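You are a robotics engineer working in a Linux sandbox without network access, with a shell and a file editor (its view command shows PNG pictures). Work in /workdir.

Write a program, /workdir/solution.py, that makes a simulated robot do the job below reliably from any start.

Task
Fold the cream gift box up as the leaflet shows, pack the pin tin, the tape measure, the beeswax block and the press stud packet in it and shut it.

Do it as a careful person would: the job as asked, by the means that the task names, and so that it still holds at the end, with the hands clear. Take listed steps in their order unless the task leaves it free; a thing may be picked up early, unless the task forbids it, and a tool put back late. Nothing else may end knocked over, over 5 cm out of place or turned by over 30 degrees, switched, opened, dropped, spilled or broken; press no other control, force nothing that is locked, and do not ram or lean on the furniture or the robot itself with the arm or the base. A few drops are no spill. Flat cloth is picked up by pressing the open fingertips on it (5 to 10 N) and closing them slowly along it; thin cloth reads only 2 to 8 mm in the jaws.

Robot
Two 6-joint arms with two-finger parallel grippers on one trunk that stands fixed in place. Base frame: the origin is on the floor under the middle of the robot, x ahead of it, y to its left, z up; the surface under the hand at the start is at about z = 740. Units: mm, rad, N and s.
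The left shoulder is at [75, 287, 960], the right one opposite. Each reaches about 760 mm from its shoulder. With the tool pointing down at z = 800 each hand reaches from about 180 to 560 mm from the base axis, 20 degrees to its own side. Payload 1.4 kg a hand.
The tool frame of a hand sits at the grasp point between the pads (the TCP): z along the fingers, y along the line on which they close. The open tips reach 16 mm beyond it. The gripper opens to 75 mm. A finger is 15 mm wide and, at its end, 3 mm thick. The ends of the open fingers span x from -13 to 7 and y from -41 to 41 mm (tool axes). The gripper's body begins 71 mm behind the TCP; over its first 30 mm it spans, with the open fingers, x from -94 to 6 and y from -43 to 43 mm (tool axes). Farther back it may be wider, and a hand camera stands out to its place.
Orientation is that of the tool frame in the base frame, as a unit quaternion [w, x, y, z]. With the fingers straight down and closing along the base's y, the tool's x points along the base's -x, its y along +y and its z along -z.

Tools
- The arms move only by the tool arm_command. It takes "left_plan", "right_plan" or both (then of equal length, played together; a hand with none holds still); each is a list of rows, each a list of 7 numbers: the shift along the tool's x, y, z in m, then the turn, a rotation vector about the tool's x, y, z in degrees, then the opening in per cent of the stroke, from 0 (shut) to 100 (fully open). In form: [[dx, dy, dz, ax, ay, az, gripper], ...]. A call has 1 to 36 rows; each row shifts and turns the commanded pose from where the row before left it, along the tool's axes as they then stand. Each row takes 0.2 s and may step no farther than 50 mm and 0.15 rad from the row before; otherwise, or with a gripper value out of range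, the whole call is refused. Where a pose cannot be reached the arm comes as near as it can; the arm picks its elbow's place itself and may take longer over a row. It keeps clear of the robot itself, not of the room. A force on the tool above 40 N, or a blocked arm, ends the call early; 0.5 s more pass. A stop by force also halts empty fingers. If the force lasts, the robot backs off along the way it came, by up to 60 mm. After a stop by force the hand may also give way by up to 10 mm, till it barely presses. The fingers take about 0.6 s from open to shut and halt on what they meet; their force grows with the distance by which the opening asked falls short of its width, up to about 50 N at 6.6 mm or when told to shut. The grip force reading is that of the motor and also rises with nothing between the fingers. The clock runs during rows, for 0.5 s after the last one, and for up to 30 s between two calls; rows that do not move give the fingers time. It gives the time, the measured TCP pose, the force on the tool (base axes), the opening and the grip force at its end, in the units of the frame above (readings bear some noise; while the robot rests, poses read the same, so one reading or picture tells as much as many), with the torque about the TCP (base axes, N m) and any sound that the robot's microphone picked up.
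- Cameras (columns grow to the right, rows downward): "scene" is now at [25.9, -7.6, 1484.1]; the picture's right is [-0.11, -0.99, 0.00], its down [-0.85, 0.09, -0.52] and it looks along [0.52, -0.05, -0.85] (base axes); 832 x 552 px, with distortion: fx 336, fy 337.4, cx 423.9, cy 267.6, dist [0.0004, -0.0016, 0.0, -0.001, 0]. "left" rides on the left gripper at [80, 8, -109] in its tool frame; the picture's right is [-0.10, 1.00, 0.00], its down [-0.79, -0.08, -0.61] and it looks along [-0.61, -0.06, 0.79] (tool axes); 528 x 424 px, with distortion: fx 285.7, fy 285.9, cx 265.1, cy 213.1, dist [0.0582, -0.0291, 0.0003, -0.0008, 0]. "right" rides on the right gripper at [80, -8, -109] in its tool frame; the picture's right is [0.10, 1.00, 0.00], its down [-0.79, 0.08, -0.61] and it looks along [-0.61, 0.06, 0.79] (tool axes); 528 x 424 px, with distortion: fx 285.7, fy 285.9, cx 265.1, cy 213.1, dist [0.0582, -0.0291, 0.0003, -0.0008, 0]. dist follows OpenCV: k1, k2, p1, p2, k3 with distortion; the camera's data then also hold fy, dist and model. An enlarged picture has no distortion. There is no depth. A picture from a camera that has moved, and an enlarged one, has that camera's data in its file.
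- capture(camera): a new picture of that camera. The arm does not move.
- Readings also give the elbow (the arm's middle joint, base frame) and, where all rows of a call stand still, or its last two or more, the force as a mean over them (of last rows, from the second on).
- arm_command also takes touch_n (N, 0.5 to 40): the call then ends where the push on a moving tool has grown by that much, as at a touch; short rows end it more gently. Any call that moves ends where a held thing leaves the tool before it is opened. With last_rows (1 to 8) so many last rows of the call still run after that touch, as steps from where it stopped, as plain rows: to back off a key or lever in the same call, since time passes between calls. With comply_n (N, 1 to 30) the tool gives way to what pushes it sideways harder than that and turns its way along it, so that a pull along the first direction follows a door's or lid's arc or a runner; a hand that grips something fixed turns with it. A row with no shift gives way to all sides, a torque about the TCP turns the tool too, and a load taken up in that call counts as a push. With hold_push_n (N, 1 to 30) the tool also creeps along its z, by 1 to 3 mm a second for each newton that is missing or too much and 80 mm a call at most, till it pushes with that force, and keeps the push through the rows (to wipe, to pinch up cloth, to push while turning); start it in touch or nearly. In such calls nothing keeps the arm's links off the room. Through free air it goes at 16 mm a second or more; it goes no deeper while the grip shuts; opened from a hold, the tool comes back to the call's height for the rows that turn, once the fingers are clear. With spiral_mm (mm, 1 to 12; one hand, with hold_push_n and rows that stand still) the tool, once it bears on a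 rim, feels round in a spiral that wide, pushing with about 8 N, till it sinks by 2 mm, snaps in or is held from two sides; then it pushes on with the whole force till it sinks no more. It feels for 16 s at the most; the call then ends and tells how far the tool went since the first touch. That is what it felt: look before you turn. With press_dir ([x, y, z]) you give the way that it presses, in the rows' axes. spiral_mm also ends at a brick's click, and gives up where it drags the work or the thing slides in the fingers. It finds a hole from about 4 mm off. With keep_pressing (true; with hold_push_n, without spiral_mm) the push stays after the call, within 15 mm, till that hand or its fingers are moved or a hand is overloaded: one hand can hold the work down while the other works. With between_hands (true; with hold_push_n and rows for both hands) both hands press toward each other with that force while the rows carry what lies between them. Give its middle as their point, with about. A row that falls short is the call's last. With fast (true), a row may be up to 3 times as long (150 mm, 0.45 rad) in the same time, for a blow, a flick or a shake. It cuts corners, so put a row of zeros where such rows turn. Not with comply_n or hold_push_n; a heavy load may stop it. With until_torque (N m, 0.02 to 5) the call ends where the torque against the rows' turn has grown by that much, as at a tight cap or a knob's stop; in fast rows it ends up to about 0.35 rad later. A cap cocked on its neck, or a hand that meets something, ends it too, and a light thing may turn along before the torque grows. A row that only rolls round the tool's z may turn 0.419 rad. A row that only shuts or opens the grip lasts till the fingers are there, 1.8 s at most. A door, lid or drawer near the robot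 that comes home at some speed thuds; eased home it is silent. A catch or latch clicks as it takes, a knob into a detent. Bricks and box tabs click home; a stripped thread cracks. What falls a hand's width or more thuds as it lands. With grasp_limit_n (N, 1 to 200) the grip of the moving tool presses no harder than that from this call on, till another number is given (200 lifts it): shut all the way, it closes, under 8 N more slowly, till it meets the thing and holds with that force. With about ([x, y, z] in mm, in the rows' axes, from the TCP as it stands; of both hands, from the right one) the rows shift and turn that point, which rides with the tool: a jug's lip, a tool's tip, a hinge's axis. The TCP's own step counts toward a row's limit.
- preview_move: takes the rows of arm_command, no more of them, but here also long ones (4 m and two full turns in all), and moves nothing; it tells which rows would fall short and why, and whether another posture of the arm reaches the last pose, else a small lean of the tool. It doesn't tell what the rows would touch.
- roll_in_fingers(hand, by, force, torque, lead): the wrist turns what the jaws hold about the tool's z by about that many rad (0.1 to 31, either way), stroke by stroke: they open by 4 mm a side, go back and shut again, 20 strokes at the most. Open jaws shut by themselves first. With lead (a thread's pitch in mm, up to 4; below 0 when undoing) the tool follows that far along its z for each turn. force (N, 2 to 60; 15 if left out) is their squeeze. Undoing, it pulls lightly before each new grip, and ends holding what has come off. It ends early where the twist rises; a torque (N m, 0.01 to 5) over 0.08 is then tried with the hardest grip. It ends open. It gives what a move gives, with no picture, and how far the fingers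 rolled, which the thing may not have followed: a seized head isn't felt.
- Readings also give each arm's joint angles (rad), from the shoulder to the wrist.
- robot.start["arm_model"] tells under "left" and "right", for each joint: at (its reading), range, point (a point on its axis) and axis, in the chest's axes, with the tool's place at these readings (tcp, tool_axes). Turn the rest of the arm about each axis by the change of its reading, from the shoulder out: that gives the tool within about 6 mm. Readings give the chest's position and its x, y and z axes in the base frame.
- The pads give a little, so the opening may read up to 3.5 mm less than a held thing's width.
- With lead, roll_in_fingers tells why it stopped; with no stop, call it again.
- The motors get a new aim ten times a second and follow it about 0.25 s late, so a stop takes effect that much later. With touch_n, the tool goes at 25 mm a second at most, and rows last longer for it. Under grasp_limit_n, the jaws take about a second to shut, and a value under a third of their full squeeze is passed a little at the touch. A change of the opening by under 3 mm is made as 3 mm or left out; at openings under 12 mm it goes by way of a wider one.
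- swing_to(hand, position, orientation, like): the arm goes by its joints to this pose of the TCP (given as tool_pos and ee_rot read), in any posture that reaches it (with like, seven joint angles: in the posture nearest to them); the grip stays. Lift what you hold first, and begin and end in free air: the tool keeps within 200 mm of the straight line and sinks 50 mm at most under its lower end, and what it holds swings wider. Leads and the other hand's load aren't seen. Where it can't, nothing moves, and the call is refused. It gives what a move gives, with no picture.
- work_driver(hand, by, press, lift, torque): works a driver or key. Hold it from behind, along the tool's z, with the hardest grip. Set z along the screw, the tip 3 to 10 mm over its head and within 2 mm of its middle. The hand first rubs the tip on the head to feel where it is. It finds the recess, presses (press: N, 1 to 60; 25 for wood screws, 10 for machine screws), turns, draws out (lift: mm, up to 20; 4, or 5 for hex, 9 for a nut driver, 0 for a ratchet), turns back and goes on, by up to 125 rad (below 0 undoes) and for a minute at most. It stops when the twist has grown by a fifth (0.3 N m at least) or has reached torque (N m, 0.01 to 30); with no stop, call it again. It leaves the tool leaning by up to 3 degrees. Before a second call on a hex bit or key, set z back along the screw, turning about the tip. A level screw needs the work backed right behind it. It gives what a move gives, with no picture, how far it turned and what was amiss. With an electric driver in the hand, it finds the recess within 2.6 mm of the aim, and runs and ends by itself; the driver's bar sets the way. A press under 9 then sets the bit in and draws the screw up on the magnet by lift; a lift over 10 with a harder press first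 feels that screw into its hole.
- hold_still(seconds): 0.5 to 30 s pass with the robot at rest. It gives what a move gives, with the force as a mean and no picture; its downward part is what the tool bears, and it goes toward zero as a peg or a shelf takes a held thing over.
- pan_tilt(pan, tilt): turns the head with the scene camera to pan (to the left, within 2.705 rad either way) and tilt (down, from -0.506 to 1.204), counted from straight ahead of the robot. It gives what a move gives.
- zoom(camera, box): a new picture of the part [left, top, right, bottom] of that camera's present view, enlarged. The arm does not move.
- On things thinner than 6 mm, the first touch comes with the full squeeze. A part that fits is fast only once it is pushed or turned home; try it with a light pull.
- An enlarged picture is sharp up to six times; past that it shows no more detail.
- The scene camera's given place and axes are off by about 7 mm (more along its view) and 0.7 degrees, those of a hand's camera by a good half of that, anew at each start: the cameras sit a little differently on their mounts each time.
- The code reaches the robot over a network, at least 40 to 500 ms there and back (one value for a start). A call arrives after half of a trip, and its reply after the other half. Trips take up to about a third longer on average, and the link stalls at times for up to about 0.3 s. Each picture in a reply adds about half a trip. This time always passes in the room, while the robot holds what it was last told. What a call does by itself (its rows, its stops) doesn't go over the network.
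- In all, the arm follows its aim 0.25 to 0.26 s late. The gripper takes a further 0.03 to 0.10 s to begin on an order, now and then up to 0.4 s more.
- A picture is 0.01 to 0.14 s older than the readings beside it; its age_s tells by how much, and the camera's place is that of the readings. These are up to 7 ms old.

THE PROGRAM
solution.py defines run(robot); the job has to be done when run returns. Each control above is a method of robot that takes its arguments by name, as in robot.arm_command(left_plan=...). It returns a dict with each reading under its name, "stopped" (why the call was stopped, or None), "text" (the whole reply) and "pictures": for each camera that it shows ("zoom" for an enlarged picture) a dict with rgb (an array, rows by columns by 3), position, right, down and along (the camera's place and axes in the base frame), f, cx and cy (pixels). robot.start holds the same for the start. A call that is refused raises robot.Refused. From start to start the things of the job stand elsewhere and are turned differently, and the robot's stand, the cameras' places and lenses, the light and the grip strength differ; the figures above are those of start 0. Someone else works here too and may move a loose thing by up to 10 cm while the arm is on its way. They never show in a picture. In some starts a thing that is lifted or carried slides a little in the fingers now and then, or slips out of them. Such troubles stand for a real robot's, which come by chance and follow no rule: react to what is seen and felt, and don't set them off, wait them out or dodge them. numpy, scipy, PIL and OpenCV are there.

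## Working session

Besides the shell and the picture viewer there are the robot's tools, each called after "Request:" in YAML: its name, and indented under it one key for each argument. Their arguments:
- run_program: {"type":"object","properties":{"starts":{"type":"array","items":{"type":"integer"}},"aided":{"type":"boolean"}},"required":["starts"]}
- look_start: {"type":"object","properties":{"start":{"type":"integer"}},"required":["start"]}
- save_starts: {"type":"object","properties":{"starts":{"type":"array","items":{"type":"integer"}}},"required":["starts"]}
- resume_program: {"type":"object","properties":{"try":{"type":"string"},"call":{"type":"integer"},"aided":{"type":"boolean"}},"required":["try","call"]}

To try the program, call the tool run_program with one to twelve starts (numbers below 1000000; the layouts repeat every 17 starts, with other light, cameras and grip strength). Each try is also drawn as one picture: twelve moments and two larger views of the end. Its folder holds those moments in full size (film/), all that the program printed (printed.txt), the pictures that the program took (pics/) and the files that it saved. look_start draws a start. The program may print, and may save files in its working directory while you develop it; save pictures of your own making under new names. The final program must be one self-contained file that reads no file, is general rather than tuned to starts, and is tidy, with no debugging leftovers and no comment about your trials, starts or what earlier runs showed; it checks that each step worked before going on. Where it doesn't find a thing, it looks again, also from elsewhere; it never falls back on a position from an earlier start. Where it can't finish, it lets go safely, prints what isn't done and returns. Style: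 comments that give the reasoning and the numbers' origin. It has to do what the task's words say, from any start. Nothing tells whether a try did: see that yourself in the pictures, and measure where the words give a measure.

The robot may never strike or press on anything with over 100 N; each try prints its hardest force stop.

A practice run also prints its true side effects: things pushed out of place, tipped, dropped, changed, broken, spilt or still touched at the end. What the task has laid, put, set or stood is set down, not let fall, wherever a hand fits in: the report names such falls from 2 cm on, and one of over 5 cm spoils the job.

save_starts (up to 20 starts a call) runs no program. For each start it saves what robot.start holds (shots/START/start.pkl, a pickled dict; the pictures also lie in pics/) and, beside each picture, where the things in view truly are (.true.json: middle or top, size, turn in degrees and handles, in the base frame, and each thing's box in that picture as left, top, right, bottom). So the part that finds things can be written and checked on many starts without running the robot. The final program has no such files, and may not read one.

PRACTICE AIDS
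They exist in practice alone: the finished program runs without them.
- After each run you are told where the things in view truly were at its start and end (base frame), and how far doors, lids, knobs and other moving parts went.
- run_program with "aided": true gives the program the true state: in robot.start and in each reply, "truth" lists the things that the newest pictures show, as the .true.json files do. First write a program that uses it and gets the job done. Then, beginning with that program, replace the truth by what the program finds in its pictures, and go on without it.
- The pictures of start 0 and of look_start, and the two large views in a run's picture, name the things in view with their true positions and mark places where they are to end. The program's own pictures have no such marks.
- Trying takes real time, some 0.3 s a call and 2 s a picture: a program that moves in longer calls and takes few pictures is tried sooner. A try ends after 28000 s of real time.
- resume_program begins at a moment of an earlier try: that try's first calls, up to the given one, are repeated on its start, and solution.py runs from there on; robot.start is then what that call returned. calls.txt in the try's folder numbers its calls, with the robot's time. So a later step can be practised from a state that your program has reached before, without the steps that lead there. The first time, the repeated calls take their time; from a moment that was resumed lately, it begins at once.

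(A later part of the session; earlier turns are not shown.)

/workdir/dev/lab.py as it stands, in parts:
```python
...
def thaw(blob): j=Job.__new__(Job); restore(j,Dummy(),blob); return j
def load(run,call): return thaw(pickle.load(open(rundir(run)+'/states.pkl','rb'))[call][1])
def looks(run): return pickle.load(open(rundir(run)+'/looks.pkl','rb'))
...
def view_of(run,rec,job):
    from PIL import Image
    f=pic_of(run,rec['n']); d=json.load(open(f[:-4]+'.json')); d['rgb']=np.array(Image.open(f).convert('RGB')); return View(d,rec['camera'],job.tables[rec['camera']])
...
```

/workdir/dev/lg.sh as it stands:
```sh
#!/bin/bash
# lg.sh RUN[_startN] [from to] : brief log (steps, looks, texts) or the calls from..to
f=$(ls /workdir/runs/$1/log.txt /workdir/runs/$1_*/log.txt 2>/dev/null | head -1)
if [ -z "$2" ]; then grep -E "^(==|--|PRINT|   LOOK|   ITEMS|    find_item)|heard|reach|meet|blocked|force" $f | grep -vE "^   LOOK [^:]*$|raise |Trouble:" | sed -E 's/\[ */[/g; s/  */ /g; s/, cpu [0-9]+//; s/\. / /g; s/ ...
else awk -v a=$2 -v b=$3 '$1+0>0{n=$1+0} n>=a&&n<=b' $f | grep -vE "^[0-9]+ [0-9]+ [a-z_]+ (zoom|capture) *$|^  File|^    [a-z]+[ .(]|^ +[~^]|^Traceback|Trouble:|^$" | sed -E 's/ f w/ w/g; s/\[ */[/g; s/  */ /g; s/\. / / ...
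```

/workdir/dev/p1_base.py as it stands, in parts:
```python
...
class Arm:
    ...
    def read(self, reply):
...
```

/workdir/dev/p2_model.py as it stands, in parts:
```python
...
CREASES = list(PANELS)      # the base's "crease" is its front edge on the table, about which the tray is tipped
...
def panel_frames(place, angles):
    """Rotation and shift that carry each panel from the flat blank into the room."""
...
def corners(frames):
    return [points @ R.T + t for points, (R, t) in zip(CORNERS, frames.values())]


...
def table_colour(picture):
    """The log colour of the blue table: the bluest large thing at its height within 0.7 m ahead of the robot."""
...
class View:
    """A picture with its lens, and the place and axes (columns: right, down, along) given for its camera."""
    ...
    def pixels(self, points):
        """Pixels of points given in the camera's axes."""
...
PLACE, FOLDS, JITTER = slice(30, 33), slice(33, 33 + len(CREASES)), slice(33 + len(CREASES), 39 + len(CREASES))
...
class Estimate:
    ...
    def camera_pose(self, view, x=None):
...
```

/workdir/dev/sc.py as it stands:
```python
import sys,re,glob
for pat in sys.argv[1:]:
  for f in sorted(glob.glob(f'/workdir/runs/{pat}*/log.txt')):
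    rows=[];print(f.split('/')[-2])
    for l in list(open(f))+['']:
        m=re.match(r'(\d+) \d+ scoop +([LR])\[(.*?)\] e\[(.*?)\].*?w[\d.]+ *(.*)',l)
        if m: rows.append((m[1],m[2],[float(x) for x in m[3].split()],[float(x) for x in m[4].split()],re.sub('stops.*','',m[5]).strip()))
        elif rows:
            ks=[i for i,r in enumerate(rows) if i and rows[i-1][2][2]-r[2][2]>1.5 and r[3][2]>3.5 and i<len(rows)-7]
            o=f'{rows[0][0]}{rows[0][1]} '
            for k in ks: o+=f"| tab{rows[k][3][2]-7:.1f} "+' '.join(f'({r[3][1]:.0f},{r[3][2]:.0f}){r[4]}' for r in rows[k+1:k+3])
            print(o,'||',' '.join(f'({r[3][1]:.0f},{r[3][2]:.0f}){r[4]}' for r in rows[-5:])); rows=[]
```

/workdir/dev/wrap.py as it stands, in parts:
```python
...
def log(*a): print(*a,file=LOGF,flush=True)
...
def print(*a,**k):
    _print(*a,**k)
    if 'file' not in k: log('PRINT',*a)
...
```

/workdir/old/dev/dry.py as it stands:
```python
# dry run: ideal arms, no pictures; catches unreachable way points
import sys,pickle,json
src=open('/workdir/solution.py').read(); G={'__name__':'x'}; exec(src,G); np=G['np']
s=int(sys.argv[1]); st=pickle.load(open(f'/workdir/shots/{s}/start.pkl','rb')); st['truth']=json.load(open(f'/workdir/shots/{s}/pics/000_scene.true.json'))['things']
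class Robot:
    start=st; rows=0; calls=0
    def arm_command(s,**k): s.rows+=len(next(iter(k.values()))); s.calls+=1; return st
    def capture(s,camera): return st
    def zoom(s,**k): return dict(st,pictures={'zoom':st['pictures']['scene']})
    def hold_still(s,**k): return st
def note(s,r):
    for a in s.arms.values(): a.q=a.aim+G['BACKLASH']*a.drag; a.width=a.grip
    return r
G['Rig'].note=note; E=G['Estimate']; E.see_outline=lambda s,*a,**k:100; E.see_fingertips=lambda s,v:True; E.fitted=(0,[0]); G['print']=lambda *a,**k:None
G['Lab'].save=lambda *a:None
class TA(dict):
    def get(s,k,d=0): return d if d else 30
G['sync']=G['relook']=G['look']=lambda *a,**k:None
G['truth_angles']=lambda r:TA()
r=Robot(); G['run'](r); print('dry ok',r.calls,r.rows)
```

View /workdir/m1.png

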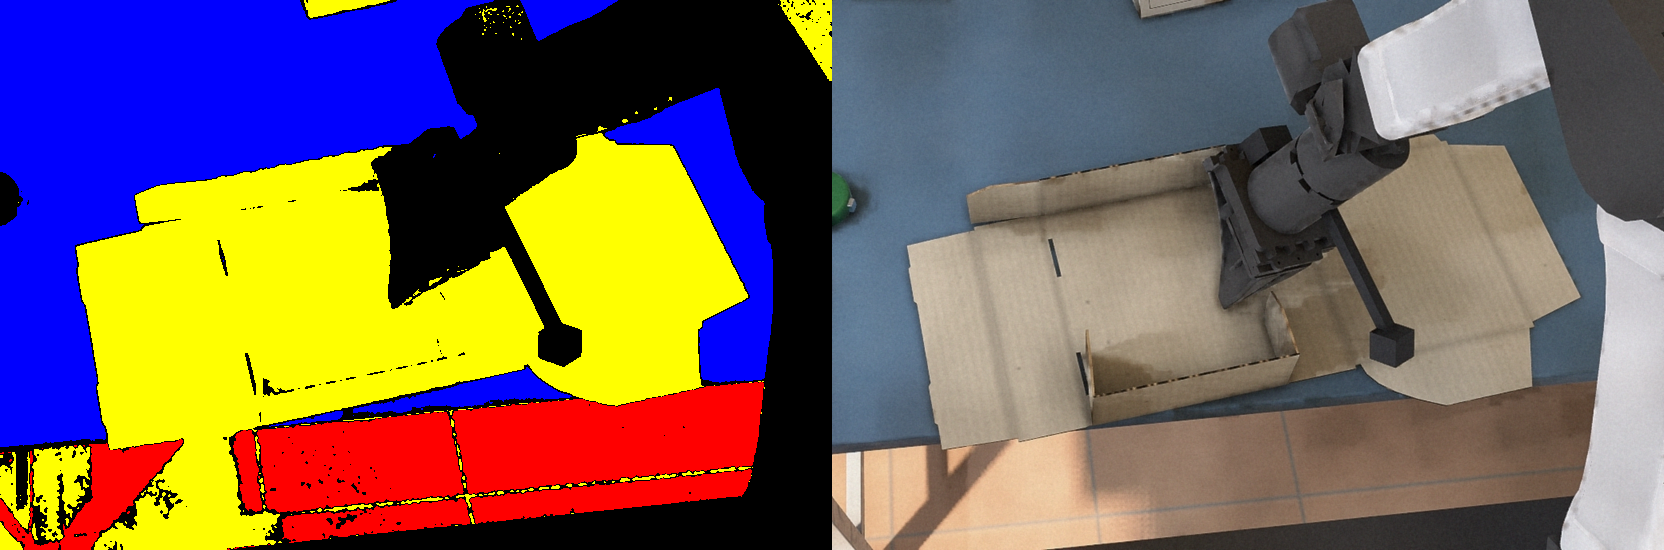

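```bash
cd /workdir; cat > /tmp/m.py <<'E'
exec(open('/workdir/dev/lab.py').read())
run='081_start4264'
rec=[r for r in looks(run) if r['fn']=='see_box' and r['n']>=611][0]
j=thaw(rec['state']); v=view_of(run,rec,j)
for x in range(170,270,10): print(v.rgb[455,x], int(v.card[455,x]), int(v.floor[455,x]),end=' ')
print()
o=[]
for d in sorted(glob.glob('shots/*')):
    s=pickle.load(open(d+'/start.pkl','rb'))
    T=[t for c in('scene','left','right') for t in (lambda x:x if isinstance(x,list) else x.get('things',x))(json.load(open(d+f'/pics/000_{c}.true.json')))]
    box=[t for t in T if t['name']=='cream gift box'][0]
    place=np.array([*box['centre'][:2],np.radians(box['yaw']-180)])
    p=s['pictures']['scene']; v=View(p,'scene',table_colour(p)); m=np.zeros(v.rgb.shape[:2],np.uint8)
    for pts in corners(panel_frames(place,np.zeros(len(CREASES)))): cv2.fillPoly(m,[np.int32(v.pixels((pts-v.p)@v.R))],1)
    inner=(cv2.erode(m,np.ones((15,15)))>0)&v.card
    o.append(tuple(np.percentile(v.rgb[inner][:,0],[50,90]).astype(int)))
print(*sorted(map(lambda t:(int(t[0]),int(t[1])),o)))
o=[]
for run in sorted(glob.glob('runs/08[01]_*')+glob.glob('runs/076_*')):
    run=run[5:]
    L=[r for r in looks(run) if r['fn']=='see_box' and not r['kw']]
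    for rec in L[3:40:30]:
        j=thaw(rec['state']); v=view_of(run,rec,j); p,R=j.est.camera_pose(v); m=np.zeros(v.rgb.shape[:2],np.uint8)
        for pts in corners(panel_frames(j.place,j.est.x[FOLDS])): cv2.fillPoly(m,[np.int32(v.pixels((pts-p)@R))],1)
        inner=(cv2.erode(m,np.ones((15,15)))>0)&v.card
        o.append(tuple(int(a) for a in np.percentile(v.rgb[inner][:,0],[50,90])))
print(*sorted(o))
E
python3 /tmp/m.py
```

```text
[222 174 140] 0 1 [234 197 160] 1 0 [234 199 159] 1 0 [235 202 162] 1 0 [231 194 158] 1 0 [238 201 165] 1 0 [233 192 152] 1 0 [220 172 135] 0 1 [175 140 114] 0 1 [130 114 102] 0 0 
(143, 159) (148, 157) (150, 163) (155, 165) (155, 166) (156, 165) (160, 174) (161, 167) (161, 172) (164, 176) (167, 180) (169, 179) (170, 177) (171, 178) (171, 187) (171, 190) (173, 183) (173, 189) (175, 185) (176, 195) (177, 186) (178, 199) (182, 191) (182, 194) (183, 194) (183, 197) (185, 196) (186, 205) (187, 202) (189, 198) (190, 203) (190, 203) (190, 205) (191, 200) (191, 203) (191, 207) (191, 207) (192, 207) (194, 203) (195, 206) (196, 212) (197, 212) (198, 206) (202, 208) (204, 231) (205, 217) (205, 219) (207, 224) (208, 217) (209, 223) (218, 231) (219, 232) (221, 229) (222, 232) (222, 239) (224, 232) (231, 245)
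(148, 164) (149, 167) (150, 166) (154, 164) (154, 176) (154, 196) (156, 167) (158, 170) (159, 177) (160, 173) (160, 173) (160, 189) (161, 179) (163, 176) (163, 185) (165, 177) (166, 177) (166, 179) (173, 187) (174, 192) (177, 192) (179, 197) (181, 201) (182, 195) (184, 200) (185, 200) (188, 202) (188, 204) (188, 216) (189, 203) (189, 205) (190, 200) (191, 204) (191, 215) (192, 202) (192, 204) (193, 216) (194, 217) (197, 220) (197, 225) (198, 227) (199, 210) (203, 217) (203, 227) (204, 217) (205, 232) (210, 222) (213, 241) (216, 230) (220, 231)
```

```bash
cd /workdir; cat > /tmp/j.py <<'E'
import pickle,sys,numpy as np
np.set_printoptions(precision=0,suppress=True,linewidth=220)
J=pickle.load(open(f'/workdir/runs/{sys.argv[1]}/joints.pkl','rb')); side=sys.argv[2]; a,b=map(int,sys.argv[3:5])
last=None
for r in J:
    if r['side']==side and a<=r['n']<=b and len(r['rows']):
        f=lambda x:' '.join(f'{v:4.0f}' for v in x)
        print(r['n'],(r['who'] or '')[:6],'S' if r['settle'] else ' ','cmd-q',f((r['command']-r['q'])*1e3),'| aim-q',f((r['aim']-r['q'])*1e3),'| drag',' '.join(f'{v:4.1f}' for v in r['drag']),'| dq',f((r['q']-last)*1e3) if last is not None else '', '| z%.0f'%r['z'], ('lead '+f(r['lead'].ravel()*1e3)) if r['settle'] or last is None else '')
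        last=r['q']
E
python3 /tmp/j.py 081_start4264 left 260 300
```

```text
261 scoop   cmd-q    1   10    4    0   13    9 | aim-q   -7   -5   33  -16   -5   -6 | drag  1.0  1.0 -1.0  1.0  1.0  1.0 | dq  | z91 lead   -4  -33  -28  -13  -13  -10    5   14   17   15   15   14
262 scoop   cmd-q    5    5   27  -25    8    3 | aim-q   -4  -10   18  -11   -9  -12 | drag  1.0  1.0  0.5 -1.0  1.0  1.0 | dq    6  107  120 -213    6   15 | z10 
263 scoop   cmd-q    5   12    7  -44    6    6 | aim-q   -3   -2   23  -31  -12   -9 | drag  1.0  1.0 -0.5 -1.0  1.0  1.0 | dq    2   19   -7   -5    3    0 | z2 
264 scoop   cmd-q   27    6   -6  -46  -30   29 | aim-q   18   -9   23  -63  -48   14 | drag  1.0  1.0 -1.0  1.0  1.0  1.0 | dq   21  111 -232  159   45   18 | z3 
265 scoop   cmd-q    4  -30    9   -6  -11    6 | aim-q   -5    4   38  -22  -29   -8 | drag  1.0 -1.0 -1.0  1.0  1.0  1.0 | dq   23  -20  -21  -28  -19   23 | z19 
266 scoop   cmd-q   -5  -49   36  -25  -12  -10 | aim-q    1  -15   18  -12    4    0 | drag -1.0 -1.0  1.0 -1.0 -1.0 -1.0 | dq  -51 -101  261 -132  -42  -53 | z4 
267 scoop   cmd-q   -2    8   11  -18   -9    0 | aim-q   -0   -7    4   -4    4    3 | drag -0.2  1.0  0.4 -1.0 -0.8 -0.3 | dq    1   -8   14   -8   -0   -3 | z5 
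268 scoop S cmd-q   -1  -39   20  -13   -9    0 | aim-q    0   -5    3    3    4    3 | drag -0.2 -1.0  1.0 -1.0 -0.8 -0.3 | dq   -0   -3    2   -7    0   -0 | z6 lead   -4  -33  -28  -15  -13  -10    5   11   17   15   15   14
269 scoop S cmd-q   -1  -41   22  -13   -9    0 | aim-q    0   -5    3    2    4    3 | drag -0.2 -1.0  1.0 -1.0 -0.8 -0.3 | dq    0    0   -1    1   -0    0 | z6 lead   -4  -35  -28  -14  -13  -10    5   11   18   15   15   14
270 scoop S cmd-q   -2  -40   23  -13   -9    0 | aim-q   -0   -4    3    2    4    3 | drag -0.2 -1.0  1.0 -1.0 -0.8 -0.3 | dq    0   -0    0   -0    0    0 | z6 lead   -4  -35  -28  -14  -13  -10    5   11   20   15   15   14
271 scoop   cmd-q    7   18    6  -47   -4   18 | aim-q   -2    6   16  -33    4    3 | drag  1.0  1.0 -0.3 -1.0 -0.5  1.0 | dq    5   17  -16   11    0    3 | z2 
272 scoop   cmd-q    8    4   17   -7   17    5 | aim-q   -0   -9   46  -23   -1   -9 | drag  1.0  1.0 -1.0  1.0  1.0  1.0 | dq   41  115 -263  124   14   54 | z11 
273 scoop   cmd-q   -6  -40   23  -15  -11  -10 | aim-q    1   -4    3    0    5    0 | drag -1.0 -1.0  1.0 -1.0 -1.0 -1.0 | dq  -47 -132  279 -133  -15  -54 | z6 
274 scoop   cmd-q   -2    7   12  -21   -8   -3 | aim-q   -0   -6    4   -6    5    0 | drag -0.2  1.0  0.4 -1.0 -0.8 -0.3 | dq    1    2   -1    6   -0   -0 | z6 
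275 scoop S cmd-q   -1  -39   23  -18   18   -3 | aim-q    1   -3    3   -0   -0    0 | drag -0.2 -1.0  1.0 -1.0  1.0 -0.3 | dq   -1   -2    1   -5    5   -0 | z6 lead   -4  -35  -28  -17  -13  -10    5   11   20   15   15   14
276 scoop   cmd-q    6   21   -1  -47   11    9 | aim-q   -3    9    9  -30   -7   -6 | drag  1.0  1.0 -0.3 -1.0  1.0  1.0 | dq    7   14   -9    5    7    9 | z2 
277 scoop   cmd-q    7    1   22   -8   -8   10 | aim-q   -1  -11   51  -25  -25   -5 | drag  1.0  1.0 -1.0  1.0  1.0  1.0 | dq   41  123 -274  124   28   40 | z9 
278 scoop   cmd-q   -8  -49   42  -30  -14  -12 | aim-q   -1  -13   22  -12    2   -2 | drag -1.0 -1.0  1.0 -1.0 -1.0 -1.0 | dq  -45 -128  264 -118  -37  -47 | z6 
279 scoop   cmd-q   -4   -1   28  -29  -10   -3 | aim-q   -2  -13   20  -12    3    0 | drag -0.2  1.0  0.4 -1.0 -0.8 -0.3 | dq    1    0    2   -1   -2   -2 | z7 
280 scoop S cmd-q   -6  -45   38  -28   -9   -3 | aim-q    1   -9   17   -6    4    0 | drag -1.0 -1.0  1.0 -1.0 -0.8 -0.3 | dq   -3   -4    3   -6   -0    0 | z7 lead   -4  -35  -28  -21  -13  -10    5   11   20   15   15   14
281 scoop S cmd-q   -7  -43   33  -23   -9   -3 | aim-q    1   -7   13   -1    4    0 | drag -1.0 -1.0  1.0 -1.0 -0.8 -0.3 | dq   -0   -2    5   -5   -0   -0 | z7 lead   -4  -35  -28  -21  -13  -10    5   11   20   15   15   14
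282 scoop S cmd-q   -6  -42   30  -21   -9   -2 | aim-q    2   -6   10    2    5    0 | drag -1.0 -1.0  1.0 -1.0 -0.8 -0.3 | dq   -2   -1    3   -2   -1   -0 | z7 lead   -5  -35  -28  -21  -13  -10    5   11   20   15   15   14
283 scoop   cmd-q    4   21    1  -30   -4   11 | aim-q    0    9   10   -7    4   -4 | drag  0.5  1.0 -0.3 -1.0 -0.5  1.0 | dq    5   12   -4  -15    1    7 | z3 
284 scoop   cmd-q   24    1    8  -61  -35   27 | aim-q   15  -11   37  -78  -53   12 | drag  1.0  1.0 -1.0  1.0  1.0  1.0 | dq   27  125 -257  196   66   25 | z2 
285 scoop   cmd-q   23  -55    9  -52  -39   24 | aim-q   15  -19   38  -68  -57   10 | drag  1.0 -1.0 -1.0  1.0  1.0  1.0 | dq    0   -3  -10   11    4    3 | z5 
286 scoop   cmd-q    6  -52   37  -72  -75    3 | aim-q   15  -16   16  -50  -59   13 | drag -1.0 -1.0  1.0 -1.0 -1.0 -1.0 | dq  -39 -148  296 -239 -110  -14 | z9 
287 scoop   cmd-q   10  -46   24  -63  -75   22 | aim-q   18  -10    3  -41  -59    7 | drag -1.0 -1.0  1.0 -1.0 -1.0  1.0 | dq  -81 -151  354 -364 -223   12 | z16 
288 scoop   cmd-q   -5  -38   39  -44  -25   10 | aim-q    3   -2   19  -21   -9   -5 | drag -1.0 -1.0  1.0 -1.0 -1.0  1.0 | dq  -63  -57  216 -365 -279   65 | z37 
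289 scoop   cmd-q  -10   11   33  -35  -22   10 | aim-q   -1   -1   13  -12   -6   -5 | drag -1.0  1.0  1.0 -1.0 -1.0  1.0 | dq   -7   10   48 -130  -70   44 | z40 
290 scoop   cmd-q    4  -10   -7   10    5    4 | aim-q   -4   -3   22   -7    1  -11 | drag  0.9 -0.2 -1.0  1.0  0.2  1.0 | dq    7   -0  -14   -0   -4   10 | z45 
291 lift_w   cmd-q   -8  -28   44  -21  -20  -14 | aim-q    0    8   24    1   -4   -3 | drag -1.0 -1.0  1.0 -1.0 -1.0 -1.0 | dq  -20  253 -596  713  -76 -262 | z35 
292 lift_w   cmd-q   -8  -26   36  -26  -21  -15 | aim-q    0    9   16   -3   -5   -4 | drag -1.0 -1.0  1.0 -1.0 -1.0 -1.0 | dq   -9   -1   28   -8   -2  -10 | z29 
293 lift_w   cmd-q   -8  -25   34  -21  -21  -11 | aim-q    0   10   14    2   -5   -0 | drag -1.0 -1.0  1.0 -1.0 -1.0 -1.0 | dq   -0   -1    2   -5   -0   -4 | z29 
294 lift_w   cmd-q   -8  -26   35  -21  -20  -10 | aim-q    1    9   15    1   -4    1 | drag -1.0 -1.0  1.0 -1.0 -1.0 -1.0 | dq   -0    1   -1    0   -2   -1 | z29 
295 lift_w   cmd-q   -7  -44    0   10  -17  -11 | aim-q    2   -7   29   -7   -1   -0 | drag -1.0 -1.0 -1.0  1.0 -1.0 -1.0 | dq  -58 -111    9  158  -18  -70 | z77 
296 park   cmd-q   -8  -28   30   -3   16  -18 | aim-q    1    8   10  -19   -1   -8 | drag -1.0 -1.0  1.0  1.0  1.0 -1.0 | dq -536 -844  539  570  703 -732 | z225 
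298 scoop   cmd-q    4   -1   24  -11   15   15 | aim-q   -5  -13   53  -27   -2    1 | drag  1.0  1.0 -1.0  1.0  1.0  1.0 | dq  772  823 -776 -274   14  915 | z93 
299 scoop   cmd-q    7   13   29  -19   14    6 | aim-q   -2    1   19    4   -4   -9 | drag  1.0  1.0  0.5 -1.0  1.0  1.0 | dq    6   88  142 -240    3   19 | z16 
300 scoop S cmd-q    6   13   23  -12   14  -13 | aim-q   -2    1    3    9   -3   -2 | drag  1.0  1.0  1.0 -1.0  1.0 -1.0 | dq    1    0   16   -5   -0   -7 | z12 lead   -5  -35  -28  -20  -13  -10    6   12   20   15   15   11
```

```bash
cd /workdir; cat /tmp/sc.py | head -30; for r in runs/080_* runs/081_*; do echo -n "$r: "; grep -c "^-- lift_wall near" $r/log.txt | tr '\n' ' '; grep -c "^-- lift_wall far" $r/log.txt | tr '\n' ' '; grep -h VARIANT $r/log.txt; echo; done | grep -v '^$'
```

```text
import re,glob,numpy as np
for key,step in (('nbe','STEP 6'),('ffe','STEP 7'),('front','STEP 12')):
  print(key)
  for f in sorted(glob.glob('runs/080_start*/log.txt')+glob.glob('runs/076_start*/log.txt')):
    L=open(f).read().split('\n'); i=[k for k,l in enumerate(L) if step+' ' in l]
    if not i: continue
    rows=[];a=0;seen=False
    for l in L[i[0]:]:
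        if ' scoop ' in l:
            seen=True
            m=re.search(rf' {key}=(-?\d+)',l); a=int(m[1]) if m else a
            p=[float(x) for x in re.search(r'[LR]\[([^\]]*)\]',l)[1].split()]; e=[float(x) for x in re.search(r'e\[([^\]]*)\]',l)[1].split()]
            rows.append((a,p,e))
        elif seen: break
    o=''
    for (a,p,e),lean in zip(rows[-7:],(7,7,15,30,45,50,50)):
        o+=f' {a:3d}° z{p[2]-30*np.sin(np.radians(lean)):3.0f} e{e[1]:3.0f},{e[2]:3.0f} |'
    print(f[5:18].ljust(13),len(rows),o)
runs/080_start3401: 1 1 
runs/080_start3403: 1 1 
runs/080_start3404: 1 1 
runs/080_start3407: 1 1 
runs/080_start3408: 1 1 
runs/080_start3411: 1 1 
runs/080_start3412: 1 1 
runs/080_start3414: 1 1 
runs/080_start3415: 1 1 
runs/080_start3416: 1 1 
runs/081_start4250: 0 0 VARIANT 2
runs/081_start4252: 0 0 VARIANT 3
runs/081_start4253: 0 0 VARIANT 3
runs/081_start4255: 1 0 VARIANT 2
runs/081_start4256: 0 0 VARIANT 3
runs/081_start4259: 1 3 VARIANT 0
runs/081_start4260: 0 0 VARIANT 3
runs/081_start4262: 1 1 VARIANT 0
runs/081_start4263: 1 1 VARIANT 2
runs/081_start4264: 1 6 VARIANT 2
```

```bash
cd /workdir; cat > /tmp/j2.py <<'E'
import pickle,sys,numpy as np,re,glob
for f in sorted(glob.glob('runs/07[68]_*/log.txt')+glob.glob('runs/08*/log.txt')):
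    T=open(f).read(); m=list(re.finditer(r'^-- lift_wall far \(call (\d+)\)',T,re.M))
    if not m: continue
    try: J=pickle.load(open(f[:-7]+'joints.pkl','rb'))
    except: continue
    n0=int(m[0][1]); R=[r for r in J if r['side']=='left' and r['n']>n0 and len(r['rows'])]
    S=[]
    for r in R:
        if r['who']!='scoop': break
        S.append(r)
    look=re.findall(r'LOOK \[([^\]]*)\]',T[:m[0].start()])[-1]
    i=min(range(len(S)),key=lambda i:S[i]['q'][2])
    print(f[5:18],len(m),'tries; calls',len(S),'place',look.split(),'elbow at approach %.2f min %.2f cmdmin %.2f'%(S[1]['q'][2],S[i]['q'][2],min(s['command'][2] for s in S)),'first aim-q',((S[0]['aim']-S[0]['q'])*1e3).round())
E
python3 /tmp/j2.py; cat dev/dry.py
```

```text
076_start0/lo 1 tries; calls 21 place ['380.6', '-109.6', '10.2'] elbow at approach 1.12 min 0.92 cmdmin 0.89 first aim-q [-4. -0. -4. -1. -0.  4.]
076_start1/lo 1 tries; calls 20 place ['383.9', '-108.8', '10.4'] elbow at approach 1.11 min 0.91 cmdmin 0.87 first aim-q [ -2.  10. -18.   4.   0.  -4.]
076_start10/l 1 tries; calls 16 place ['378.5', '-115.', '8.7'] elbow at approach 1.05 min 0.83 cmdmin 0.82 first aim-q [-5. -6.  8. -9.  0. -3.]
076_start13/l 1 tries; calls 20 place ['378.9', '-115.5', '9.6'] elbow at approach 1.09 min 0.87 cmdmin 0.83 first aim-q [-10.   5. -13.   7.  -2.   3.]
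076_start2/lo 1 tries; calls 15 place ['380.1', '-112.4', '10.'] elbow at approach 1.09 min 0.87 cmdmin 0.85 first aim-q [ -3.   7. -16.   3.  -1.   4.]
076_start4/lo 1 tries; calls 18 place ['378.5', '-109.5', '8.6'] elbow at approach 1.10 min 0.89 cmdmin 0.86 first aim-q [ -5.   3. -10.  10.  -1.   0.]
076_start5/lo 1 tries; calls 18 place ['380.8', '-107.4', '11.8'] elbow at approach 1.18 min 0.98 cmdmin 0.97 first aim-q [ -3.   8. -19.  12.  -0.   6.]
076_start6/lo 1 tries; calls 21 place ['385.9', '-106.4', '10.'] elbow at approach 1.11 min 0.89 cmdmin 0.84 first aim-q [ -6.   5. -16.   1. -16.   1.]
076_start8/lo 2 tries; calls 19 place ['384.4', '-107.7', '9.2'] elbow at approach 1.07 min 0.84 cmdmin 0.83 first aim-q [ -6. -13.  34. -18.  -3.   1.]
080_start3401 1 tries; calls 20 place ['385.3', '-108.8', '9.1'] elbow at approach 1.06 min 0.84 cmdmin 0.81 first aim-q [-6.  1.  7. -7.  1. -2.]
080_start3403 1 tries; calls 21 place ['378.8', '-112.4', '10.2'] elbow at approach 1.09 min 0.89 cmdmin 0.89 first aim-q [ -3. -12.  22.  -9.  -3.   3.]
080_start3404 1 tries; calls 21 place ['378.3', '-109.6', '11.5'] elbow at approach 1.19 min 0.99 cmdmin 0.96 first aim-q [-3. -1.  2. -3.  3.  6.]
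080_start3407 1 tries; calls 25 place ['387.3', '-109.8', '7.7'] elbow at approach 0.98 min 0.70 cmdmin 0.72 first aim-q [ -3. -12.  22. -15.  -2.   4.]
080_start3408 1 tries; calls 17 place ['380.5', '-107.2', '9.9'] elbow at approach 1.13 min 0.91 cmdmin 0.90 first aim-q [-4. -6.  7. -8. -4.  1.]
080_start3411 1 tries; calls 21 place ['379.7', '-111.6', '10.2'] elbow at approach 1.11 min 0.88 cmdmin 0.88 first aim-q [-6.  3.  5. -5. -5.  0.]
080_start3412 1 tries; calls 19 place ['378.2', '-110.7', '12.3'] elbow at approach 1.20 min 0.98 cmdmin 0.98 first aim-q [-5. -0. -9. 10.  1.  1.]
080_start3414 1 tries; calls 18 place ['376.8', '-111.', '11.4'] elbow at approach 1.17 min 0.97 cmdmin 0.94 first aim-q [-1. -5.  2. -1. -0.  3.]
080_start3415 1 tries; calls 17 place ['379.4', '-107.9', '10.2'] elbow at approach 1.13 min 0.93 cmdmin 0.91 first aim-q [-2.  4. -7.  3. -0.  7.]
080_start3416 1 tries; calls 21 place ['389.4', '-111.8', '8.2'] elbow at approach 0.95 min 0.69 cmdmin 0.67 first aim-q [ -4.  -4.   9. -10.   3.  -1.]
081_start4259 3 tries; calls 21 place ['372.9', '-109.8', '8.2'] elbow at approach 1.08 min 0.87 cmdmin 0.88 first aim-q [-5. -4.  8. -8.  0.  0.]
081_start4262 1 tries; calls 21 place ['380.', '-108.', '10.7'] elbow at approach 1.14 min 0.92 cmdmin 0.93 first aim-q [-12.  -7.  14. -17.  -3.   2.]
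081_start4263 1 tries; calls 18 place ['383.3', '-114.7', '9.1'] elbow at approach 1.03 min 0.80 cmdmin 0.76 first aim-q [ -2.   9. -16.   8.  -3.   2.]
081_start4264 6 tries; calls 30 place ['385.1', '-113.8', '8.6'] elbow at approach 0.98 min 0.72 cmdmin 0.73 first aim-q [ -7.  -5.  33. -16.  -5.  -6.]
# dry run of the folding with ideal arms and no pictures: unreachable way points and least clearances.  dry.py X [first last]
exec(open('/workdir/dev/lab.py').read()); import traceback
st=pickle.load(open('/workdir/shots/1/start.pkl','rb')); GX=float(sys.argv[1]); first,last=(map(int,sys.argv[2:4]) if len(sys.argv)>2 else (6,99))
class Robot:
    start=st; rows=0; calls=0
    def arm_command(s,**k): s.rows+=len(next(iter(k.values()))); s.calls+=1; return dict(stopped=None,text='')
    def hold_still(s,**k): return {}
least={}
def note(s,r):
    f=sys._getframe(1)
    while f.f_code.co_name in('move','go','settle','wait','shut','let_go'): f=f.f_back
    for a in s.arms.values():
        q=a.ik(a.way.p,a.way.R,a.aim+a.offset); a.q=q-a.offset+BACKLASH*a.drag; a.width=max(a.grip,6 if a.side=='left' else 1.2)
    if cur[0]>=first:
        c=clear(s.arms,{h:a.q for h,a in s.arms.items()},{h:a.grip for h,a in s.arms.items()}); d=least.setdefault((cur[0],f.f_code.co_name),{})
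        for h,a in s.arms.items(): m=np.degrees(np.minimum(a.q-a.limits[:,0],a.limits[:,1]-a.q)); c[h[0]+'lim']=(m.min(),'j%d'%(m.argmin()+1)); c[h[0]+'elbow']=(np.degrees(a.q[2]),'')
        for k,v in c.items(): d[k]=min(d.get(k,(1e9,)),(v[0],v[1],f.f_lineno))
    s.clicks=2; return r
Rig.note=note; Job.look=lambda s:None
r=Robot(); j=Job(r); j.later_goal=j.goal=place_of(GX,-110,10); j.est.x[PLACE]=j.goal
j.expect=lambda k,d,s=1:Job.expect(j,k,94 if k=='lid' and d>50 else d,s)
LIM=dict(hands=50,slab=42,own=30,tab=6,lim=9,elbow=45,leaf=-99)
for i,(name,f) in list(enumerate(j.steps()))[6:last]:
    cur=[i]
    if 'pack' in name: continue
    try: f()
    except Exception: print(name); traceback.print_exc(limit=-3)
print('dry',r.calls,r.rows)
for k,d in least.items():
    o=[f'{n}={v[0]:.0f}({v[1]})@{v[2]}' for n,v in d.items() if v[0]<LIM[n if n=='hands' else n[1:]]]
    if o: print(*k,*o)
```

```bash
cd /workdir; cat > /tmp/sc.py <<'E'
import re,glob,sys,numpy as np
for f in sorted(sum([glob.glob(f'runs/{p}*/log.txt') for p in sys.argv[2:]],[])):
    T=open(f).read(); key={'far':'ffe','near':'nbe'}[sys.argv[1]]
    for blk in re.split(r'^-- ',T,flags=re.M):
        if not blk.startswith('lift_wall '+sys.argv[1]): continue
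        rows=[];a=0
        for l in blk.split('\n'):
            if ' scoop ' in l:
                m=re.search(rf' {key}=(-?\d+)',l); a=int(m[1]) if m else a
                p=[float(x) for x in re.search(r'[LR]\[([^\]]*)\]',l)[1].split()]; e=[float(x) for x in re.search(r'e\[([^\]]*)\]',l)[1].split()]
                rows.append((a,p,e))
        o=''
        for (a,p,e),lean in zip(rows[-8:],(7,7,7,15,30,45,50,50)):
            o+=f'{a:2d}° z{p[2]-30*np.sin(np.radians(lean)):2.0f} e{e[1]:2.0f},{e[2]:2.0f}|'
        print(f[5:-8].replace('start','').ljust(8),len(rows),o)
E
python3 /tmp/sc.py far 076 080 081
```

```text
076_0    21  1° z-1 e 2, 7| 1° z-3 e22,-2| 1° z-2 e22,-6| 1° z-3 e20,-8| 2° z-3 e19,-10|17° z 3 e 8,-7|26° z 6 e 4,-4|28° z 8 e 4,-5|
076_1    20  1° z-1 e-1, 7| 1° z-3 e21,-2| 4° z 0 e21,-4| 2° z-2 e19,-6| 2° z-2 e18,-10|13° z-0 e 9,-9|24° z 4 e 4,-6|28° z 8 e 2,-5|
076_10   16  1° z 1 e 0, 7| 1° z 0 e20,-2| 4° z 3 e20,-3| 2° z 0 e18,-6| 3° z 1 e18,-9|12° z 4 e12,-8|24° z 9 e 5,-4|30° z13 e 3,-2|
076_13   20  1° z 0 e-2, 8| 1° z-2 e21,-2| 2° z-1 e21,-6| 2° z-2 e20,-7| 2° z-2 e19,-10|17° z 3 e 8,-7|24° z 5 e 6,-6|28° z 9 e 4,-4|
076_2    15  1° z-1 e 2, 7| 1° z-3 e21,-2| 6° z 2 e20,-2| 2° z-2 e19,-7| 2° z-2 e18,-10|15° z 2 e 9,-8|26° z 7 e 4,-3|28° z10 e 4,-3|
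076_4    18  1° z-2 e-0, 7| 1° z-3 e22,-2| 4° z 1 e21,-3| 1° z-2 e20,-6| 1° z-2 e19,-9|14° z-0 e 9,-9|26° z 6 e 4,-4|30° z11 e 3,-1|
076_5    18  1° z-5 e 3, 6| 1° z-7 e24,-4| 1° z-5 e24,-8| 2° z-5 e22,-8| 2° z-4 e21,-10|12° z-1 e13,-9|28° z 5 e 5,-4|31° z 8 e 4,-2|
076_6    21  1° z-2 e 3, 7| 1° z-4 e23,-3| 4° z 1 e23,-3| 1° z-2 e21,-6| 1° z-1 e20,-9|12° z 1 e11,-9|19° z 0 e 8,-10|24° z 5 e 7,-7|
076_8    19  0° z-4 e 1, 7| 2° z-3 e22,-0| 7° z 4 e21, 1| 0° z 0 e 5,-3| 0° z 4 e 2,-2| 0° z 3 e 3,-5| 0° z 9 e 0, 0| 0° z16 e-2, 6|
076_8    22  1° z-3 e-2, 7| 1° z-4 e22,-0| 4° z 1 e22,-2| 1° z-3 e20,-6| 1° z-3 e20,-9|15° z 2 e10,-6|29° z 8 e 3,-1|34° z13 e 1, 2|
080_3401 20  1° z-1 e 1, 7| 1° z-3 e21,-2| 7° z 3 e21,-1| 1° z-2 e20,-7| 1° z-2 e18,-10|14° z-0 e 9,-10|23° z 4 e 6,-6|32° z12 e 1,-0|
080_3403 21  1° z-3 e 2, 7| 1° z-4 e21,-2| 5° z 1 e20,-2| 1° z-3 e19,-7| 1° z-3 e18,-10|13° z 1 e10,-8|26° z 7 e 4,-3|28° z 9 e 4,-3|
080_3404 21  0° z-2 e 1, 7| 0° z-4 e24,-2| 9° z 5 e23, 1| 1° z-3 e22,-7| 1° z-3 e21,-10|13° z-0 e11,-9|26° z 6 e 5,-4|30° z 8 e 2,-4|
080_3407 25  1° z-3 e 0, 7| 1° z-3 e22, 0| 5° z 0 e22,-3| 3° z-3 e20,-6| 3° z-3 e19,-10|22° z 6 e 6,-3|27° z 7 e 4,-3|32° z10 e 3,-1|
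080_3408 17  0° z-2 e-0, 8| 0° z-4 e23,-2| 8° z 4 e22,-0| 1° z-2 e21,-7| 1° z-2 e20,-10|18° z 2 e 7,-8|26° z 6 e 5,-4|32° z12 e 3,-0|
080_3411 21  1° z-1 e 1, 7| 1° z-2 e21,-2| 6° z 3 e21,-1| 1° z-2 e19,-6| 2° z-1 e19,-9|12° z 2 e11,-8|25° z 7 e 4,-4|32° z13 e 1,-0|
080_3412 19  1° z-3 e 1, 6| 1° z-5 e22,-3| 1° z-4 e22,-7| 1° z-4 e20,-8| 2° z-4 e19,-10|15° z-0 e10,-8|24° z 4 e 6,-5|32° z10 e 2,-2|
080_3414 18  0° z-2 e 3, 7| 0° z-4 e22,-3| 6° z 2 e22,-2| 1° z-3 e20,-7| 1° z-3 e19,-10|15° z 1 e 9,-9|25° z 5 e 5,-5|33° z11 e 0,-1|
080_3415 17  1° z-2 e 4, 6| 1° z-4 e22,-3| 5° z 1 e22,-3| 2° z-3 e20,-7| 2° z-2 e19,-10|18° z 2 e 6,-7|26° z 5 e 2,-5|28° z 7 e 3,-5|
080_3416 21  1° z 1 e-2, 8| 1° z-1 e18,-1| 5° z 3 e18,-2| 1° z-1 e18,-7| 1° z-1 e18,-10|15° z 3 e 8,-8|24° z 8 e 5,-4|30° z12 e 2,-2|
081_4259 21  1° z-2 e 2, 7| 1° z-1 e21,-0| 7° z 5 e21, 1| 0° z-3 e20,-7| 0° z-3 e19,-10| 2° z-2 e18,-12| 2° z-3 e19,-13| 2° z-2 e22,-14|
081_4259 27  0° z-2 e 2, 7| 0° z-3 e21,-0| 4° z 2 e21,-2| 0° z-2 e20,-7| 0° z-2 e19,-10| 1° z-2 e18,-12| 1° z-2 e19,-13| 1° z-2 e22,-14|
081_4259 16  1° z-2 e 3, 7| 1° z-3 e21,-2| 5° z 1 e21,-3| 6° z 2 e19,-8| 6° z 2 e19,-11|20° z 7 e 8,-8|31° z13 e 4,-2|36° z17 e 2,-0|
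081_4262 21  1° z-3 e 1, 7| 1° z-3 e21,-1| 3° z-1 e21,-4| 1° z-4 e19,-7| 1° z-3 e18,-10|16° z 1 e 8,-7|26° z 7 e 6,-2|30° z10 e 4,-1|
081_4263 18  1° z 0 e-0, 7| 1° z-2 e21,-2| 7° z 5 e21,-0| 7° z 4 e20,-6| 6° z 3 e19,-11|21° z10 e 8,-6|27° z10 e 6,-6|29° z12 e 7,-6|
081_4264 30  0° z-1 e-2, 8| 2° z-2 e22, 2| 4° z 1 e22,-3| 4° z 1 e20,-8| 4° z 1 e20,-12| 1° z16 e-0, 1| 1° z17 e-2, 2| 1° z22 e-4, 4|
081_4264 35  0° z-1 e-2, 7| 0° z-3 e21, 1|10° z 7 e20, 3| 0° z 0 e 6,-2| 0° z 3 e-1,-2| 0° z 4 e-0,-2| 0° z 9 e-2, 2| 0° z15 e-4, 6|
081_4264 28  0° z-2 e-2, 7| 1° z-1 e21, 1| 1° z 6 e-4, 2| 0° z 3 e-0,-2| 0° z 4 e-1,-3| 0° z 8 e-1,-2| 0° z11 e-2, 0| 0° z20 e-6, 8|
081_4264 28  0° z-2 e-0, 7| 2° z-1 e22, 1| 3° z 0 e21,-3| 0° z 2 e-0,-2| 0° z 6 e-3,-1| 0° z 7 e-1,-3| 0° z12 e-3, 2| 0° z20 e-7, 8|
081_4264 35  0° z-1 e-3, 7| 0° z-3 e21, 0| 6° z 3 e21,-0| 3° z 0 e20,-9| 1° z10 e-1,-2| 1° z11 e-0,-3| 1° z17 e-3, 2| 1° z25 e-7, 8|
081_4264 21  1° z-1 e-3, 7| 4° z-1 e21, 0| 4° z 1 e21,-3| 1° z-3 e20,-5| 1° z-3 e19,-7|21° z 1 e 1,-5|28° z 5 e-1,-2|32° z 9 e-4,-0|
```

```bash
cd /workdir; python3 /tmp/sc.py near 076 080 081; grep -h "^-- lift_wall far" runs/081_start4259/log.txt runs/076_start8/log.txt; W=130 dev/lg.sh 081_start4259 $(grep -m1 "^-- lift_wall far" runs/081_start4259/log.txt | grep -o '[0-9]*') 400 | head -24; for r in runs/080_* runs/076_* runs/081_*; do awk '/STEP 12/{f=1} /STEP 13/{f=0} f&&/start_front_wall/{n++} END{printf n" "}' $r/log.txt; done
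```

```text
076_0    18  1° z-1 e-0, 7| 2° z-1 e-13, 1| 5° z 2 e-13,-0| 5° z 2 e-12,-2| 5° z 2 e-11,-5|12° z 5 e-5,-4|12° z 4 e-8,-6|27° z10 e-3,-2|
076_1    21  0° z-2 e-1, 7| 0° z-3 e-12,-0| 5° z 1 e-12, 0| 5° z 1 e-12,-2| 7° z 2 e-11,-4| 9° z 4 e-9,-4|17° z 5 e-8,-4|28° z 8 e-3,-3|
076_10   18  1° z-2 e-0, 7| 2° z-1 e-12, 2| 5° z 2 e-12, 1| 5° z 1 e-12,-2| 5° z 3 e-12,-4|10° z 4 e-8,-4|17° z 5 e-7,-4|28° z 9 e-3,-2|
076_13   18  1° z-2 e-1, 7| 1° z-2 e-12, 1| 4° z 2 e-12, 0| 4° z 1 e-12,-2| 6° z 3 e-11,-3|12° z 5 e-6,-4|15° z 5 e-8,-4|26° z 9 e-4,-2|
076_2    21  1° z-1 e-1, 7| 2° z 0 e-12, 3| 4° z 2 e-12, 0| 4° z 2 e-12,-2| 6° z 4 e-11,-3|12° z 6 e-7,-4|17° z 7 e-7,-3|26° z 9 e-3,-3|
076_4    16  0° z-2 e-0, 7| 2° z-1 e-12, 2| 5° z 2 e-11, 1| 5° z 2 e-11,-1| 1° z 6 e-1, 0| 1° z 7 e-3,-1| 1° z 9 e-2,-0| 1° z11 e-1,-0|
076_4    15  0° z-2 e 0, 7| 2° z-1 e-11, 2| 5° z 2 e-12, 1| 5° z 2 e-11,-1|10° z 4 e-10,-3|14° z 6 e-5,-2|19° z 7 e-4,-2|22° z 8 e-10,-4|
076_5    16  1° z 0 e-2, 8| 1° z-1 e-10, 1| 4° z 2 e-10,-1| 4° z 3 e-10,-2| 6° z 5 e-10,-3| 1° z 9 e-2,-1| 1° z 9 e-1,-1| 1° z13 e-0, 0|
076_5    16  1° z-2 e-1, 7| 2° z-2 e-12, 1| 5° z 2 e-12, 0| 5° z 1 e-12,-2| 4° z 2 e-11,-5|11° z 4 e-7,-5|14° z 4 e-8,-5|26° z10 e-4,-2|
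076_6    17  2° z-1 e-0, 7| 3° z 0 e-13, 2| 6° z 3 e-13, 1| 6° z 3 e-12,-2| 9° z 5 e-10,-2|12° z 6 e-7,-3|17° z 7 e-6,-3|21° z 8 e-11,-4|
076_7    19  0° z-7 e 0, 5| 3° z-7 e-11,-1| 7° z-2 e-10,-0| 7° z 0 e-10,-0| 6° z 1 e-8,-2| 6° z 2 e-7,-3|11° z 3 e-7,-3|22° z 6 e-3,-2|
076_7    30 -24° z-10 e 2, 2|-34° z-10 e-1, 0|-25° z 2 e 3, 2|-24° z-4 e 2, 0|-24° z-11 e 1, 0|-22° z-25 e 0, 4|-31° z-31 e-3, 0|-20° z-18 e-1, 1|
076_7    32 -30° z-4 e-17, 5|-30° z-1 e-7,-0|-21° z 2 e-4, 0|-21° z-2 e-3, 1|-22° z-9 e-1, 0|-22° z-18 e-2,10|-34° z-22 e-3, 5|-23° z-15 e 1, 1|
076_7    31 -25° z 2 e 0,-1|-25° z-3 e 0, 6|-33° z-6 e-3, 2|-24° z-1 e 2, 1|-22° z-9 e 0, 0|-22° z-21 e 1, 7|-33° z-27 e-3, 3|-23° z-16 e 0, 2|
076_8    21  1° z-1 e 0, 7| 1° z-1 e-12, 0| 4° z 1 e-11,-1| 5° z 3 e-10,-1| 5° z 4 e-10,-3|11° z 6 e-6,-3|16° z 6 e-6,-4|21° z 8 e-10,-4|
080_3401 19  1° z-2 e-1, 7| 3° z-1 e-12, 2| 5° z 1 e-12,-0| 6° z 2 e-12,-0| 8° z 3 e-10,-3|15° z 6 e-6,-2|16° z 5 e-8,-4|29° z 9 e-2,-2|
080_3403 17  1° z-1 e-2, 6| 1° z-1 e-12, 0| 6° z 3 e-12, 1| 6° z 2 e-12,-2| 6° z 4 e-11,-3| 9° z 5 e-8,-4|16° z 6 e-7,-3|26° z 9 e-4,-2|
080_3404 16  1° z-2 e-1, 7| 1° z-2 e-12, 0| 4° z 0 e-12,-2| 4° z 0 e-12,-3| 6° z 2 e-11,-4| 9° z 3 e-7,-5|15° z 4 e-7,-5|26° z 8 e-2,-3|
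080_3407 20  0° z-8 e-1, 3| 3° z-6 e-11,-0| 6° z-2 e-10,-1| 7° z 0 e-10,-0| 7° z 1 e-9,-2| 7° z 2 e-6,-4|12° z 2 e-8,-4|23° z 6 e-3,-3|
080_3408 17  1° z-1 e-1, 7| 3° z 1 e-12, 2| 5° z 3 e-12, 0| 6° z 4 e-12,-1|10° z 6 e-9,-2|12° z 7 e-6,-2|19° z 9 e-5,-2|24° z 9 e-6,-3|
080_3411 18  1° z-1 e-1, 7| 3° z-1 e-13, 2| 6° z 2 e-12, 0| 6° z 2 e-12,-2| 7° z 4 e-11,-3|12° z 6 e-7,-3|16° z 6 e-8,-3|26° z10 e-4,-2|
080_3412 15  1° z-1 e-1, 7| 1° z-1 e-12, 1| 4° z 2 e-11,-0| 5° z 2 e-10,-1| 6° z 4 e-9,-3| 6° z 5 e-8,-4|15° z 6 e-6,-4|25° z10 e-2,-2|
080_3414 17  1° z-2 e-1, 7| 1° z-2 e-12, 0| 4° z 1 e-12,-0| 6° z 3 e-12,-0| 9° z 5 e-10,-2| 7° z 4 e-10,-5| 8° z 3 e-13,-7|26° z 9 e-4,-2|
080_3415 16  1° z-1 e-2, 7| 1° z-1 e-12, 1| 5° z 2 e-12,-0| 5° z 2 e-12,-2| 6° z 3 e-10,-4|12° z 6 e-5,-3|14° z 5 e-7,-5|26° z11 e-4,-2|
080_3416 21  1° z-1 e-2, 7| 2° z 0 e-13, 2| 4° z 2 e-13,-0| 4° z 2 e-13,-2| 7° z 3 e-11,-3|12° z 6 e-7,-3|16° z 6 e-8,-4|27° z10 e-3,-2|
081_4255 20  1° z-2 e-1, 7| 1° z-3 e-14,-0| 4° z 0 e-14,-1|10° z 6 e-13,-2|12° z 8 e-12,-3|17° z10 e-7,-4|20° z10 e-9,-4|33° z15 e-2,-1|
081_4259 16  1° z-1 e-1, 7| 3° z 0 e-12, 2| 4° z 1 e-12,-0| 6° z 3 e-11,-1| 7° z 4 e-10,-2|11° z 6 e-6,-3|15° z 6 e-7,-4|26° z 9 e-3,-3|
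081_4262 17  1° z-2 e-2, 6| 1° z-1 e-12, 1| 4° z 2 e-12, 0| 4° z 1 e-12,-2| 7° z 3 e-10,-4|12° z 6 e-6,-3|15° z 6 e-7,-4|18° z 6 e-12,-5|
081_4263 17  1° z-2 e-2, 7| 2° z-1 e-13, 1| 4° z 2 e-13,-0| 9° z 6 e-12,-2|11° z 9 e-11,-3|16° z10 e-7,-4|20° z10 e-8,-4|32° z15 e-3,-1|
081_4264 19  1° z-2 e-1, 7| 2° z-1 e-13, 1| 4° z 1 e-12,-1| 9° z 6 e-12,-2|11° z 8 e-11,-4|17° z10 e-5,-4|20° z10 e-8,-4|31° z14 e-4,-2|
-- lift_wall far (call 212)
-- lift_wall far (call 240)
-- lift_wall far (call 298)
-- lift_wall far (call 181)
-- lift_wall far (call 207)
 LOOK [372.9 -109.8 8.2] d[-1.1 1.2 0.2]
-- lift_wall far (call 212)
213 scoop L[127 120 85] e[-1.3 -0.8 0.2] w60.1 
214 scoop L[129 115 9] e[1.4 0.6 -0.4] w60.1 
215 scoop L[128 115 6] e[-0.4 -0.1 -3.4] w60.1 
216 scoop L[129 113 10] e[1.1 -1.4 -0.1] w60.1 
217 scoop L[128 115 9] e[-0.3 -0.1 -0.2] w60.1 
218 scoop L[127 115 2] e[-1.1 2.5 4.6] w60.1 
219 scoop L[129 105 2] e[1.2 21.6 -1.8] w60.3 
220 scoop L[130 105 7] e[1.9 21.4 -1.7] w60.3 ffe=5
221 scoop L[129 114 6] e[0.9 -0.9 -1.5] w60.1 ffe=1
222 scoop L[129 114 7] e[1.4 -1.1 -0.1] w60.1 
223 scoop L[126 116 7] e[-2 0.9 -0.6] w60.1 
224 scoop L[127 116 7] e[-1.2 1.1 -0.2] w60.1 
225 scoop L[129 114 7] e[0.9 -0.7 -0.4] w60.1 
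226 scoop L[129 115 2] e[0.7 2.2 6.7] w60.1 
227 scoop L[133 105 3] e[4.6 21.2 -0.1] w60.3 
228 scoop L[133 104 9] e[5.2 20.6 1 ] w60.3 ffe=7
229 scoop L[128 105 5] e[-0.1 20 -7.1] w60.3 ffe=0
230 scoop L[128 107 12] e[0.4 19 -10.1] w60.3 
231 scoop L[129 111 19] e[1.1 17.7 -11.7] w60.3 ffe=2
232 scoop L[133 107 20] e[5.4 19.2 -13 ] w60.3 
233 scoop L[134 108 21] e[6.3 21.8 -14 ] w60.3 
234 lift_wall L[134 88 30] e[4.6 -2.2 3.9] w16.4 ffe=-0
2 2 2 2 2 2 2 2 2 2 2 2 2 2 2 2 2 2  2      2  2 2  
```

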